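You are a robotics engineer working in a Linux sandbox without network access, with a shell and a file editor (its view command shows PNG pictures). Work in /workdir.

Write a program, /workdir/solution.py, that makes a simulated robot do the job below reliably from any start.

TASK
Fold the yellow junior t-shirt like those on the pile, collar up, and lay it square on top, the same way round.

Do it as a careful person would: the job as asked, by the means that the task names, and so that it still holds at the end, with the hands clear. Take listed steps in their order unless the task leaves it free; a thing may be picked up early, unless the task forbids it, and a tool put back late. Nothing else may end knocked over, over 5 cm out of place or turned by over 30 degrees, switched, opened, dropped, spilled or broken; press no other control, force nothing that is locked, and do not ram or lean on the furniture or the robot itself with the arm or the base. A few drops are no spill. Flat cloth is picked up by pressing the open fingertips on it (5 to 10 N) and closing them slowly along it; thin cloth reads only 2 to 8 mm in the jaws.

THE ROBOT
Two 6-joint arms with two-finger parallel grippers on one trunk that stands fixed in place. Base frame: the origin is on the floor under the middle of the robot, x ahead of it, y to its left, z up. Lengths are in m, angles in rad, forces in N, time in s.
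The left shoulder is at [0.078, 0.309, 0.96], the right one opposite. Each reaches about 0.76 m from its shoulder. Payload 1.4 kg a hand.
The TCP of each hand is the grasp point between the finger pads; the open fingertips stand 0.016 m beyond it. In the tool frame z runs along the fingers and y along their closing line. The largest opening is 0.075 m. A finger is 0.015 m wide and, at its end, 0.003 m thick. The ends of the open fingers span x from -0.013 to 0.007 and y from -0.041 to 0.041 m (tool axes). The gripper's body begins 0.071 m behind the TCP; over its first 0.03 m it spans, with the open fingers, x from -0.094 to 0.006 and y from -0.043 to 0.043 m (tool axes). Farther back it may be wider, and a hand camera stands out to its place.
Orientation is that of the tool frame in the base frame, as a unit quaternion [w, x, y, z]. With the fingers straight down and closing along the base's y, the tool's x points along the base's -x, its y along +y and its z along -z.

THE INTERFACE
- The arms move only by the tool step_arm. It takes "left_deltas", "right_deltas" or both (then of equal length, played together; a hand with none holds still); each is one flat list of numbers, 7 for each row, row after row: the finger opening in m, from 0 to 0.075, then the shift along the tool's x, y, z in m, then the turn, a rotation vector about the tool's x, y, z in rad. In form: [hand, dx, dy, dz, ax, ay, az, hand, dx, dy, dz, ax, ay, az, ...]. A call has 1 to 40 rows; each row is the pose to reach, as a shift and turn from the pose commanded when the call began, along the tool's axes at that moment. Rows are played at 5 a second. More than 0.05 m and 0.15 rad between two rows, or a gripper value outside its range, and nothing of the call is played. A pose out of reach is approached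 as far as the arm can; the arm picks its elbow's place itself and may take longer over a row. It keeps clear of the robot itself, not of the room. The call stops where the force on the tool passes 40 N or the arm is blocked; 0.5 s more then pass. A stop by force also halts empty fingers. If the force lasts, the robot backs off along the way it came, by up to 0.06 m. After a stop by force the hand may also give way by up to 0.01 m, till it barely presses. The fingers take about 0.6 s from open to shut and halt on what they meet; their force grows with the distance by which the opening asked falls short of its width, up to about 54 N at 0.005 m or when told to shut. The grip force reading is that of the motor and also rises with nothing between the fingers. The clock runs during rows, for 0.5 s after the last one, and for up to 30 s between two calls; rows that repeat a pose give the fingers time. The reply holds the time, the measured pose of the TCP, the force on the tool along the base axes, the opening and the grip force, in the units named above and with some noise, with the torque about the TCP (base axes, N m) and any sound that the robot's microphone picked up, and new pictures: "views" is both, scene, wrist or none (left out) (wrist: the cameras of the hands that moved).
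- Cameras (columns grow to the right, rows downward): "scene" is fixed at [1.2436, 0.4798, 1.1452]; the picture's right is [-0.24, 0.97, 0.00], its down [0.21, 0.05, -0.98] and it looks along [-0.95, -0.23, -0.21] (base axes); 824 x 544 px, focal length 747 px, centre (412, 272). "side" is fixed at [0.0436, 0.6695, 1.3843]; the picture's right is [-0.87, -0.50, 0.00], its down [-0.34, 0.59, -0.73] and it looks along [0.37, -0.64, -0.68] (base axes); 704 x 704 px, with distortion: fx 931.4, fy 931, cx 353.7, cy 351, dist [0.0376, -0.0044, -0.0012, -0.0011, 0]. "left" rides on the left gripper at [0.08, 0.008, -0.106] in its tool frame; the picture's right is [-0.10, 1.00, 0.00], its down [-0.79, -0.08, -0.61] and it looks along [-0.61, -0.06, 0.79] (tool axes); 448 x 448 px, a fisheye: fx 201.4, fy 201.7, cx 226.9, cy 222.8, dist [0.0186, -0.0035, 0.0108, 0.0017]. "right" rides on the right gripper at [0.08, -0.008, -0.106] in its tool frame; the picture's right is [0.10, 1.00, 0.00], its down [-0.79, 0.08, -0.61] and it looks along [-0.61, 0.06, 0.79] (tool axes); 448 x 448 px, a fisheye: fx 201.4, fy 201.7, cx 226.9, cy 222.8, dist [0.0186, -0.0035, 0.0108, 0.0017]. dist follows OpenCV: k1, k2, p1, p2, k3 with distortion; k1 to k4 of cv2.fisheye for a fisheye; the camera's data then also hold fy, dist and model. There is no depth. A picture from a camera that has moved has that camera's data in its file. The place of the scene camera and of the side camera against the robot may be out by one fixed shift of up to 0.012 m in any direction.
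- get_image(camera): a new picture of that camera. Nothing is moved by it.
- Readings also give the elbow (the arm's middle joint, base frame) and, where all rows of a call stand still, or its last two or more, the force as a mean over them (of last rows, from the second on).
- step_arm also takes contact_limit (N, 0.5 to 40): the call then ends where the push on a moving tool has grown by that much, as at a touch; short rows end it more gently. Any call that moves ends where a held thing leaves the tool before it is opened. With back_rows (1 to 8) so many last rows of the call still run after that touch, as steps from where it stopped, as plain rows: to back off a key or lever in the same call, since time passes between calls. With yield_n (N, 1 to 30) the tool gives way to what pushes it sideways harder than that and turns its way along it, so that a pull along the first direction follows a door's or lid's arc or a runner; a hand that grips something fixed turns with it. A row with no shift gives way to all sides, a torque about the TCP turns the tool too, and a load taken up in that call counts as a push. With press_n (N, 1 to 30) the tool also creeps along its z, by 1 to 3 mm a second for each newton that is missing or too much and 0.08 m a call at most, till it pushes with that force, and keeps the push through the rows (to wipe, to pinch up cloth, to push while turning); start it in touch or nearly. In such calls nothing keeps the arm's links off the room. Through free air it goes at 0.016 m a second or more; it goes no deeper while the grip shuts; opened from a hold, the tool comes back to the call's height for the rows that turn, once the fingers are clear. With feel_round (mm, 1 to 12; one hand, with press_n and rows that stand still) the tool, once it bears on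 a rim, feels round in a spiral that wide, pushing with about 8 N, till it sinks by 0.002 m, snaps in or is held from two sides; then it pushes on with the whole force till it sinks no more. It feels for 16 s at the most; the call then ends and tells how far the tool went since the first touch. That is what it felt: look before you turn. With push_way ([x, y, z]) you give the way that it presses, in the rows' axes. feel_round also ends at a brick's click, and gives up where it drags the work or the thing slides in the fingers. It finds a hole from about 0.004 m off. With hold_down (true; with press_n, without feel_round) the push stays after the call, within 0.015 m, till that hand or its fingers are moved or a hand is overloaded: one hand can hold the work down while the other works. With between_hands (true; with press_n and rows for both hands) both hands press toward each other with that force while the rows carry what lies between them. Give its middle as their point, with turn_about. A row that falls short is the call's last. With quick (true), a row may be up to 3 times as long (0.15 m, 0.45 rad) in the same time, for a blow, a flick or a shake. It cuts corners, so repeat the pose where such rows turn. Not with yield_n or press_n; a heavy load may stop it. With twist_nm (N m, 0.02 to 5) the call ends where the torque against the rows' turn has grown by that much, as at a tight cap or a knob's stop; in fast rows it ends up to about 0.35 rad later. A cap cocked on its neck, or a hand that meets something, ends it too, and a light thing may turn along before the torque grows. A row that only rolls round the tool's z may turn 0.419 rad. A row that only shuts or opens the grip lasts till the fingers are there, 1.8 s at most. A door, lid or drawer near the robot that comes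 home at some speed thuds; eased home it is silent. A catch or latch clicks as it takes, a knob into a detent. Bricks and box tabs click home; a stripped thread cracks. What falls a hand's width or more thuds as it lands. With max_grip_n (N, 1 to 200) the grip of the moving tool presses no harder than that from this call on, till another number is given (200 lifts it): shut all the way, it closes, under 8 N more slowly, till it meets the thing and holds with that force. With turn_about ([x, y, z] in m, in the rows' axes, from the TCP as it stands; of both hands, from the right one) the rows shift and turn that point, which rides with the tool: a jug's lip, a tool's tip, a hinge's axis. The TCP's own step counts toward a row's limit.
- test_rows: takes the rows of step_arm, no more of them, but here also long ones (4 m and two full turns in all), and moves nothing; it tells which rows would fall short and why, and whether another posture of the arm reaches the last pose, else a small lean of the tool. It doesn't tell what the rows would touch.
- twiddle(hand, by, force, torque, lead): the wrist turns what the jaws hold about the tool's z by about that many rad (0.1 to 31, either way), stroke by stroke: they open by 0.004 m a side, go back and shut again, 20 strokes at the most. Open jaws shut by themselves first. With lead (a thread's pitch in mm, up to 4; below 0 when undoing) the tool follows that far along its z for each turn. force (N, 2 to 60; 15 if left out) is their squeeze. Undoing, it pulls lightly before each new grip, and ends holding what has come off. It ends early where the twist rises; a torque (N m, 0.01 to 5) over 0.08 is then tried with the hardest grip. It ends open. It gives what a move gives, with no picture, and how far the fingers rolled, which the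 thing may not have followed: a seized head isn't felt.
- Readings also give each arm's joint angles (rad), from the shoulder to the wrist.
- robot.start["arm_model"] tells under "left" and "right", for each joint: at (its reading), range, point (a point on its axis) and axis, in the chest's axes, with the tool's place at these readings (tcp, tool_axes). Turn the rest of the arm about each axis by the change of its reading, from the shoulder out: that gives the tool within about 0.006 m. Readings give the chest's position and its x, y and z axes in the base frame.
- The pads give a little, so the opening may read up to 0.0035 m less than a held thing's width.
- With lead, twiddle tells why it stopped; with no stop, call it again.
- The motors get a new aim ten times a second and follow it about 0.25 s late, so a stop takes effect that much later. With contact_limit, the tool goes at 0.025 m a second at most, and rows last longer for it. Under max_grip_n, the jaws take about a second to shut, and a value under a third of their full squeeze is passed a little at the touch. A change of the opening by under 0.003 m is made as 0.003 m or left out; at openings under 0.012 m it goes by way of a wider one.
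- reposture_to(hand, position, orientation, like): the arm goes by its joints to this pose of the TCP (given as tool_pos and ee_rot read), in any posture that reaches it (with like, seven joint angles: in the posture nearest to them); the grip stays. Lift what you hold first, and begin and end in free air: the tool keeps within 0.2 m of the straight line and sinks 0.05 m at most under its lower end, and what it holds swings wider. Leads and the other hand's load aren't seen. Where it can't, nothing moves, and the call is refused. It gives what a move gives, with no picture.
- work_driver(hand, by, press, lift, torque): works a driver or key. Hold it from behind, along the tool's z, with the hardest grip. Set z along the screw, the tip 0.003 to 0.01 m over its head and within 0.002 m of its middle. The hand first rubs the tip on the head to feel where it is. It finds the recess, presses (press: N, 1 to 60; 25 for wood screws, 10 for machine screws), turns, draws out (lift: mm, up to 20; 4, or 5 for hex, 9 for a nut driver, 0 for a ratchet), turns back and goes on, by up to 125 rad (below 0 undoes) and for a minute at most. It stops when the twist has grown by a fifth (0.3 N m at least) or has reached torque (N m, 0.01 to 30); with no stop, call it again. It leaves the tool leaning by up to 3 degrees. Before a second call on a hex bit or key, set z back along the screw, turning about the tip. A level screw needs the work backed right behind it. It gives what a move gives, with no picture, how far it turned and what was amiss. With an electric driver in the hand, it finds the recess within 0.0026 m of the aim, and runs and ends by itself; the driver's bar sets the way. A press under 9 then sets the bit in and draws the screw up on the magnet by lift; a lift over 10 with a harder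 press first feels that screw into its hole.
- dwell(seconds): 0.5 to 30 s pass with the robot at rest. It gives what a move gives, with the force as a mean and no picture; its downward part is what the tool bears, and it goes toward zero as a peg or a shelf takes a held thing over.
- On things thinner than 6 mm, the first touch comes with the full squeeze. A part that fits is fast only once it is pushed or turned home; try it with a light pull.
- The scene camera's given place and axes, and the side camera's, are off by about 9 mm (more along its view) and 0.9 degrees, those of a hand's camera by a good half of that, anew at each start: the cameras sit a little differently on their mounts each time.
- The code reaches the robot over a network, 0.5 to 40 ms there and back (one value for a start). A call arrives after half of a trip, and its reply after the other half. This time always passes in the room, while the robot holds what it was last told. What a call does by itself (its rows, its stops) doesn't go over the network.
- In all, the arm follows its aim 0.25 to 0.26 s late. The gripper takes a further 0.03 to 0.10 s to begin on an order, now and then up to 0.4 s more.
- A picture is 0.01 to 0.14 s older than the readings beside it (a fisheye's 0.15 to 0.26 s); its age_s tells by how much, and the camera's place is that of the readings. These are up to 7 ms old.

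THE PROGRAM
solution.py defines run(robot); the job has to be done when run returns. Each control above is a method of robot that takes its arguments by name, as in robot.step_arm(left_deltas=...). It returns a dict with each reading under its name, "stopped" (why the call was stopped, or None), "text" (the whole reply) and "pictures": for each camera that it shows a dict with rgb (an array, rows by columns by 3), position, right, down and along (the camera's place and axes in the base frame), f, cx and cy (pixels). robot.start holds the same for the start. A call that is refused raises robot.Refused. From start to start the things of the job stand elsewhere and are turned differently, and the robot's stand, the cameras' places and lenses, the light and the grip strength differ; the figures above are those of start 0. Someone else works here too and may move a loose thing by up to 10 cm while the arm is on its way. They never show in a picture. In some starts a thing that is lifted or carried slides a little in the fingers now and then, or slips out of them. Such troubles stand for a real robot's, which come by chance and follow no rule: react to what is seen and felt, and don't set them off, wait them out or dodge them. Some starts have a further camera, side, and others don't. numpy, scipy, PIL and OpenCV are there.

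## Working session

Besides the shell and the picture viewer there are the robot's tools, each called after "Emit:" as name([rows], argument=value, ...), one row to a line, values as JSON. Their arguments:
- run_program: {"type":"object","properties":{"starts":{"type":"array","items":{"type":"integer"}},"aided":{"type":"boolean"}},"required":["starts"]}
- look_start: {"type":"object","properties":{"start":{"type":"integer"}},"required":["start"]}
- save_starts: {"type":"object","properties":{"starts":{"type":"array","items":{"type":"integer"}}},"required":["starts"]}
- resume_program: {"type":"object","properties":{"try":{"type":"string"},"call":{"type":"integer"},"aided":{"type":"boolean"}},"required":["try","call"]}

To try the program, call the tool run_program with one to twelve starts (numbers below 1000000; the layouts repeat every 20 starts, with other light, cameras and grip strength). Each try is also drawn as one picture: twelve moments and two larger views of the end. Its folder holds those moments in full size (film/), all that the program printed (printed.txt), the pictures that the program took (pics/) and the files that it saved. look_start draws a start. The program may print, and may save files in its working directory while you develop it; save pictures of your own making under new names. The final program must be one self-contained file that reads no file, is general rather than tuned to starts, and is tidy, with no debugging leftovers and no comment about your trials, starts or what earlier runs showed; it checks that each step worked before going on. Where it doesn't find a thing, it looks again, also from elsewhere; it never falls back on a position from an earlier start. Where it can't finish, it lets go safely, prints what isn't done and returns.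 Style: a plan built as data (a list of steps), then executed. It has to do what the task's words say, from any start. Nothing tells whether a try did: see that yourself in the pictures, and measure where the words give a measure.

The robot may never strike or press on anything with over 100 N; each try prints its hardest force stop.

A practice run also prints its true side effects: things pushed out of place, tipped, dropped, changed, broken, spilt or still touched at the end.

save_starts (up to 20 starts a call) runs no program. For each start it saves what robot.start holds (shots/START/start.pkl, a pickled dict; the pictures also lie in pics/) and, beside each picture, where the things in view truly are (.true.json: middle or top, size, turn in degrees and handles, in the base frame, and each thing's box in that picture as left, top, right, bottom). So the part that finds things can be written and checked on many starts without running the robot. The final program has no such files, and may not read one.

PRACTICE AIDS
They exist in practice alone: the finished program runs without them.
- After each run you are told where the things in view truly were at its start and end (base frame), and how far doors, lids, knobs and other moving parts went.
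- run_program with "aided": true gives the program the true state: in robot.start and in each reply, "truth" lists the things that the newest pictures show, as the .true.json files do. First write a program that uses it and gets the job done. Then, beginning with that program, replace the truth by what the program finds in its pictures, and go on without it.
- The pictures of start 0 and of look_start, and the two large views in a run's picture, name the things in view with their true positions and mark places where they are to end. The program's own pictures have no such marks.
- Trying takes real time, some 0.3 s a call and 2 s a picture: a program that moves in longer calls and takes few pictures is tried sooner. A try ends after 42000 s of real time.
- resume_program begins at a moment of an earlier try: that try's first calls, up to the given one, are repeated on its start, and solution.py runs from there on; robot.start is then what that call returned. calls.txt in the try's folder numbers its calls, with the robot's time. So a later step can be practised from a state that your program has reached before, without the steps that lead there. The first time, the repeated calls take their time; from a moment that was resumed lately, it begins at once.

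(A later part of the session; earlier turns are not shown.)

```bash
cd /workdir; ls; ls dev | head -100; wc -l src/*.py
```

```text
dev
pics
runs
shots
solution.py
src
start0
v
__pycache__
arm.py
build.py
cache_cal.pkl
cal.py
cal2.py
devrun.py
driver.py
ed.py
film.py
film2.py
final.py
final_097.py
final_107.py
final_110.py
fitclash.py
fitclash2.py
flat.py
fx.py
geo.py
hang.py
hang2.py
hangs.py
hauls.py
heap.py
hem.py
judge.py
laid.py
last.py
lay.py
lays.py
lip.py
main.py
mkcache.py
multi.py
orth.py
raw.py
relief.py
shape.py
shear.py
show.py
spy.py
src_070
src_082
src_085
src_090
src_095
src_096
src_097
src_107
src_108
src_109
src_110
src_111
src_planJ
st.py
st2.py
stage.py
states.py
stiff.py
strokes.py
surv.py
t_a.py
t_all.py
t_b.py
t_cal.py
t_cal2.py
t_cal3.py
t_clasp.py
t_cuff.py
t_drag.py
t_edge.py
t_ext.py
t_far.py
t_far2.py
t_fp.py
t_grip.py
t_h.py
t_hang.py
t_heap.py
t_heap2.py
t_knock.py
t_lay.py
t_lay2.py
t_lean.py
t_map.py
t_mask.py
t_pinch.py
t_pinch2.py
t_plan.py
t_pr.py
t_prior.py
t_reg.py
t_rel.py
t_sh2.py
t_size.py
t_tab.py
t_ten.py
t_tie.py
t_tip.py
  104 src/a_head.py
  457 src/b_arm.py
  247 src/c_view.py
  231 src/d_find.py
  181 src/e_push.py
  144 src/f_site.py
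  405 src/g_job.py
   50 src/h_plan.py
 1819 total
```

```bash
cd /workdir; cat src/a_head.py src/f_site.py
```

```text
"""Fold the loose t-shirt like those on the pile and lay it square on top."""
import re
from collections import namedtuple
from contextlib import suppress

import cv2
import numpy as np
from numpy import radians as rad
from scipy import ndimage
from scipy.optimize import least_squares, minimize
from scipy.spatial import ConvexHull
from scipy.spatial.transform import Rotation

HANDS = ("left", "right")
TABLE = 0.738  # height of the table top
TRAVEL = 0.90  # fingertips at this height clear all that lies on the table
PILE_TOP = 0.802
HALF = np.array([0.1145, 0.0945])  # half the pile's length and width
FOLD_LINE = 0.098  # from the shirt's middle to where its side is folded under
PRINT_LEVEL = 0.793  # height of the print on the pile
# The middles of the print's flag and green from the middle of a folded shirt: toward the collar, to the left.
FLAG, GREEN = np.array([0.003, -0.007, 0.0]), np.array([-0.056, 0.0015, 0.0])
UP = np.array([0.0, 0.0, 1.0])

Pose = namedtuple("Pose", "tip frame")
Place = namedtuple("Place", "middle heading")  # on the table; a shirt's heading points to its collar


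class Setback(Exception):
    """A step did not work and has to be done again."""


class Crumpled(Setback):
    """The shirt has to be opened out anew."""


def other(hand):
    return HANDS[hand == "left"]


def unit(angle):
    return np.stack([np.cos(angle), np.sin(angle), np.zeros_like(angle, float)], -1)


def at(point, z):
    return np.array([point[0], point[1], z])


def bearing(vector):
    return np.arctan2(vector[..., 1], vector[..., 0])


def wrap(angle):
    return (angle + np.pi) % (2 * np.pi) - np.pi


def length(vector):
    return np.linalg.norm(vector, axis=-1)


def combinations(*values):
    """Every combination of the values, as one flat array for each."""
    return [grid.ravel() for grid in np.meshgrid(*values, indexing="ij")]


def select(record, index):
    return type(record)(*(field[index] for field in record))


def turn(axis, angle):
    """Rotation matrices about the base axis 0, 1 or 2."""
    angle = np.asarray(angle, float)
    i, j = (axis + 1) % 3, (axis + 2) % 3
    matrix = np.zeros(angle.shape + (3, 3))
    matrix[..., axis, axis] = 1
    matrix[..., i, i] = matrix[..., j, j] = np.cos(angle)
    matrix[..., j, i] = np.sin(angle)
    matrix[..., i, j] = -np.sin(angle)
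    return matrix


def spin(vector):
    """Rotation matrices from rotation vectors."""
    vector = np.asarray(vector, float)
    return Rotation.from_rotvec(vector.reshape(-1, 3)).as_matrix().reshape(vector.shape + (3,))


def rotvec(first, second):
    """The turn from one frame to another, in the axes of the first."""
    return Rotation.from_matrix(np.swapaxes(first, -1, -2) @ second).as_rotvec()


def downward(yaw, tilt=0.0, toward=None):
    """Fingers down, the camera looking along yaw; then the tips swung by tilt toward a heading."""
    toward = yaw if toward is None else toward
    return turn(2, toward) @ turn(1, -tilt) @ turn(2, yaw - toward) @ np.diag([-1.0, 1.0, -1.0])


def abreast(middle, ahead, width, lean=0.0, tilt=0.0):
    """Both hands side by side, cameras outward, the tips leaning together and tilted ahead."""
    swing = spin(-tilt * unit(ahead + np.pi / 2))
    return {hand: Pose(middle + side * width / 2 * unit(ahead + np.pi / 2),
                       swing @ downward(ahead - side * np.pi / 2, lean))
            for hand, side, lean in zip(HANDS, (1, -1), np.broadcast_to(lean, 2))}
# ---------------------------------------------------------------- where the shirt is laid

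# A way of laying down what hangs from both hands, which stand abreast, from a place on that level. The room that it
# takes is given as half widths at distances ahead; the cloth needs the table from so far ahead, and is next taken so far ahead.
Laying = namedtuple("Laying", "width lean level path distances half_widths borne grip", defaults=[None] * 4)
# A stop on its path. Distance ahead, height and the fingers' forward tilt are for both hands, or for the left and the right.
Stop = namedtuple("Stop", "ahead height tilt aside", defaults=(0, 0))

BY_SLEEVES = Laying(0.42, 10, TABLE, [(-0.04, 0.44), (-0.08, 0.34), (0.19, 0.07), (0.23, 0.035)],
                    (0, 0.3), (0.2, 0.2), -0.02, 0.02)
BY_HEM = Laying(0.31, 10, TABLE, [(0.25, 0.47), (0.4, 0.44), (0.38, 0.38), (0.03, 0.05), (0, 0.02)],
                (0, 0.4), (0.22, 0.22), 0.08, 0.19)
IN_HALF = Laying(0.28, 10, TABLE, [(0.12, 0.3), (0.175, 0.26), (0.145, 0.205), (0.1, 0.168), (0, 0.135, 10),
                                   (-0.085, 0.045, 20), (-0.11, 0.02, 22)], (-0.155, 0.05, 0.14), (0.18, 0.22, 0.11))
DRAWN_ON = 0.014  # how far from the table's edge a fold is drawn that was laid over it
BY_SIDE = Laying(0.16, (28, 23), TABLE, [(-0.09, 0.05), (-0.02, 0.2), (0.02, 0.39)])
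ON_PILE = Laying(0.169, (28, 22), PILE_TOP, [
    (-0.05, 0.345, 45, 0.005), (-0.05, (0.275, 0.265), 45, 0.005), (-0.011, (0.225, 0.218), 50, 0.005),
    ((0.071, 0.081), (0.195, 0.192), 50, 0.005), ((0.133, 0.181), (0.166, 0.172), 50, 0.005),
    ((0.095, 0.12), 0.135, 50, 0.003), ((0.037, 0.042), 0.1, 52), (-0.025, 0.07, 55), (-0.066, 0.035, 55)])


def waypoints(laying, place):
    path = []
    for stop in (Stop(*entry) for entry in laying.path):
        path.append({})
        for hand, ahead, height, tilt in zip(HANDS, *(np.broadcast_to(value, 2) for value in stop[:3])):
            middle = at(place.middle, laying.level) + turn(2, place.heading) @ [ahead, stop.aside, height]
            path[-1][hand] = abreast(middle, place.heading, laying.width, rad(laying.lean), rad(tilt))[hand]
    return path


def crosswise(place):
    """The same place, facing the shirt's right side."""
    return Place(place.middle, place.heading - np.pi / 2)


def side_grip(place):
    """The hands on the left fold line of the shirt folded in half."""
    return abreast(at(place.middle + FOLD_LINE * unit(place.heading + np.pi / 2), TABLE), place.heading - np.pi / 2,
                   0.152, rad([28, 26]))


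def strain(motion, path, grip=None):
    """How hard it is for the arms to go along a path and to pinch with given poses."""
    costs = np.array([motion.choose(poses)[1] for poses in path])
    total = 0.04 * costs.sum() + np.maximum(0, costs - 3.2).sum() + costs[-1]
    if grip:
        joints, cost = motion.choose(grip, level=12)
        twists = [motion.arms[hand].pose(q).frame[:, 1] @ grip[hand].frame[:, 0] for hand, q in joints.items()]
        total += 2 * cost + 30 * np.square(twists).sum()
    return total


def places(xs, ys, headings):
    x, y, heading = combinations(xs, ys, rad(headings))
    return Place(np.column_stack([x, y, 0 * x]), heading)


def overlap(laying, site, pile, margin=0.02):
    """How far the room that a laying takes at a site reaches into the pile's; either may be many places."""
    ahead, aside, _ = np.moveaxis((pile_points(pile) - site.middle[..., None, :]) @ turn(2, site.heading), -1, 0)
    inside = np.min([ahead - laying.distances[0], laying.distances[-1] - ahead,
                     np.interp(ahead, laying.distances, laying.half_widths) - abs(aside)], 0)
    return np.maximum(0, inside.max(-1) + margin)


def clear_of(pile, laying, site):
    """The site, moved ahead as far as the pile's true place calls for."""
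    sites = Place(site.middle + np.outer(np.arange(0, 0.061, 0.01), unit(site.heading)), np.full(7, site.heading))
    return select(sites, overlap(laying, sites, pile).argmin())


def cheapest(choices, costs, further):
    """The choice whose cost, with its further cost, is the least, and that sum."""
    total, best = np.inf, 0
    for i in np.argsort(costs):
        if costs[i] < total:
            total, best = min((total, best), (costs[i] + further(select(choices, i)), i))
    return select(choices, best), total


def spreading_site(motion, table, piles, laying):
    """Where the shirt's near end is best laid, and the cost of that."""
    sites = places(np.arange(0.28, 0.56, 0.03), np.arange(-0.2, 0.33, 0.04), np.arange(-15, 61, 15))
    costs = 30 * np.maximum(0, -table.depth(rectangle(sites, laying.borne, laying.grip + 0.15, 0.19)).min(1))
    costs += sum(40 * overlap(laying, sites, pile) for pile in piles)
    costs += 3 * abs(sites.middle[:, 0] + laying.grip - 0.36) + 4 * (sites.middle[:, 1] - 0.08) ** 2 + 0.6 * sites.heading ** 2

    def effort(site):
        path = waypoints(laying, site)
        return strain(motion, [path[1], path[-1]],
                      abreast(at(site.middle + laying.grip * unit(site.heading), TABLE), site.heading, 0.28, rad(10)))

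    return cheapest(sites, costs, effort)


def unborne(table, site):
    """How far the shirt folded in half, but for its sides, lies out over the table's edge."""
    return np.maximum(0, -table.depth(rectangle(site, -0.118, 0, FOLD_LINE)).min(-1))


def folding_sites(motion, table, way_out, way_back):
    """Places for the shirt folded in half and for the pile beside it, where both arms work best."""
    halves = places(np.arange(0.41, 0.59, 0.025), np.arange(-0.08, 0.26, 0.02), [45, 55, 65, 75])
    overhang = np.maximum(0, -table.depth(rectangle(halves, -0.1, 0.2, 0.14)).min(1))
    shifts = unborne(table, halves) + DRAWN_ON * (unborne(table, halves) > 0)
    drawn = halves._replace(middle=halves.middle + shifts[:, None] * unit(halves.heading))
    half_costs = 30 * overhang + 60 * shifts + 7 * (halves.heading - rad(52)) ** 2
    half_costs[(overhang > 0.04) | (shifts > 0.05)] = np.inf
    for i in np.nonzero(np.isfinite(half_costs))[0]:
        site = select(halves, i)
        path = waypoints(IN_HALF._replace(width=0.315), site)[:1] + [waypoints(IN_HALF, site)[k] for k in (1, -1)]
        half_costs[i] += strain(motion, path, side_grip(select(drawn, i)))
    piles = places([0.385, *np.arange(0.4, 0.62, 0.03)], np.arange(-0.36, 0.37, 0.02), [50, 60, 70, 80, 90, 100])
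    pile_costs = (way_out.or_dragged(piles) + way_back.remaining(piles)) / 2 + 3 * (piles.middle[:, 1] > 0)
    pile_costs[table.depth(piles.middle) < 0.09] = np.inf
    pile_costs += [(half_costs + 80 * overlap(IN_HALF, drawn, pile)).min() for pile in map(Place._make, zip(*piles))]

    def effort(pile):
        middle, heading = crosswise(pile)
        path = waypoints(ON_PILE, Place(middle + turn(2, heading) @ [0.006, -0.016, 0], heading))  # with reach to spare
        return sum(motion.choose(path[k], straight=True)[1] for k in (0, 4, -1))

    pile, _ = cheapest(piles, pile_costs, effort)
    return select(halves, (half_costs + 80 * overlap(IN_HALF, drawn, pile)).argmin()), pile


def waiting_site(motion, table, way_out, half_site, pile_site):
    """Where the pile has to wait while the shirt is spread; None if it leaves room enough where it is."""
    def cramped(pile):
        return spreading_site(motion, table, [pile], BY_SLEEVES)[1] + spreading_site(motion, table, [pile, pile_site], BY_HEM)[1] > 5

    if not cramped(way_out.goal):
        return None
    if not cramped(pile_site):
        return pile_site
    piles = places(np.arange(0.36, 0.7, 0.02), np.arange(-0.66, 0.67, 0.02), np.arange(-30, 181, 15))
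    overshot = piles._replace(middle=piles.middle + 0.02 * unit(bearing(piles.middle)))
    costs = way_out.or_dragged(piles) + Pusher(motion.arms, table, pile_site, Pusher.BARE).remaining(overshot)
    costs += 40 * overlap(IN_HALF, half_site, piles)
    for laying in (BY_SLEEVES, BY_HEM):
        costs += 40 * overlap(laying, spreading_site(motion, table, [], laying)[0], piles, 0.05)
    return select(piles, costs.argmin())
```

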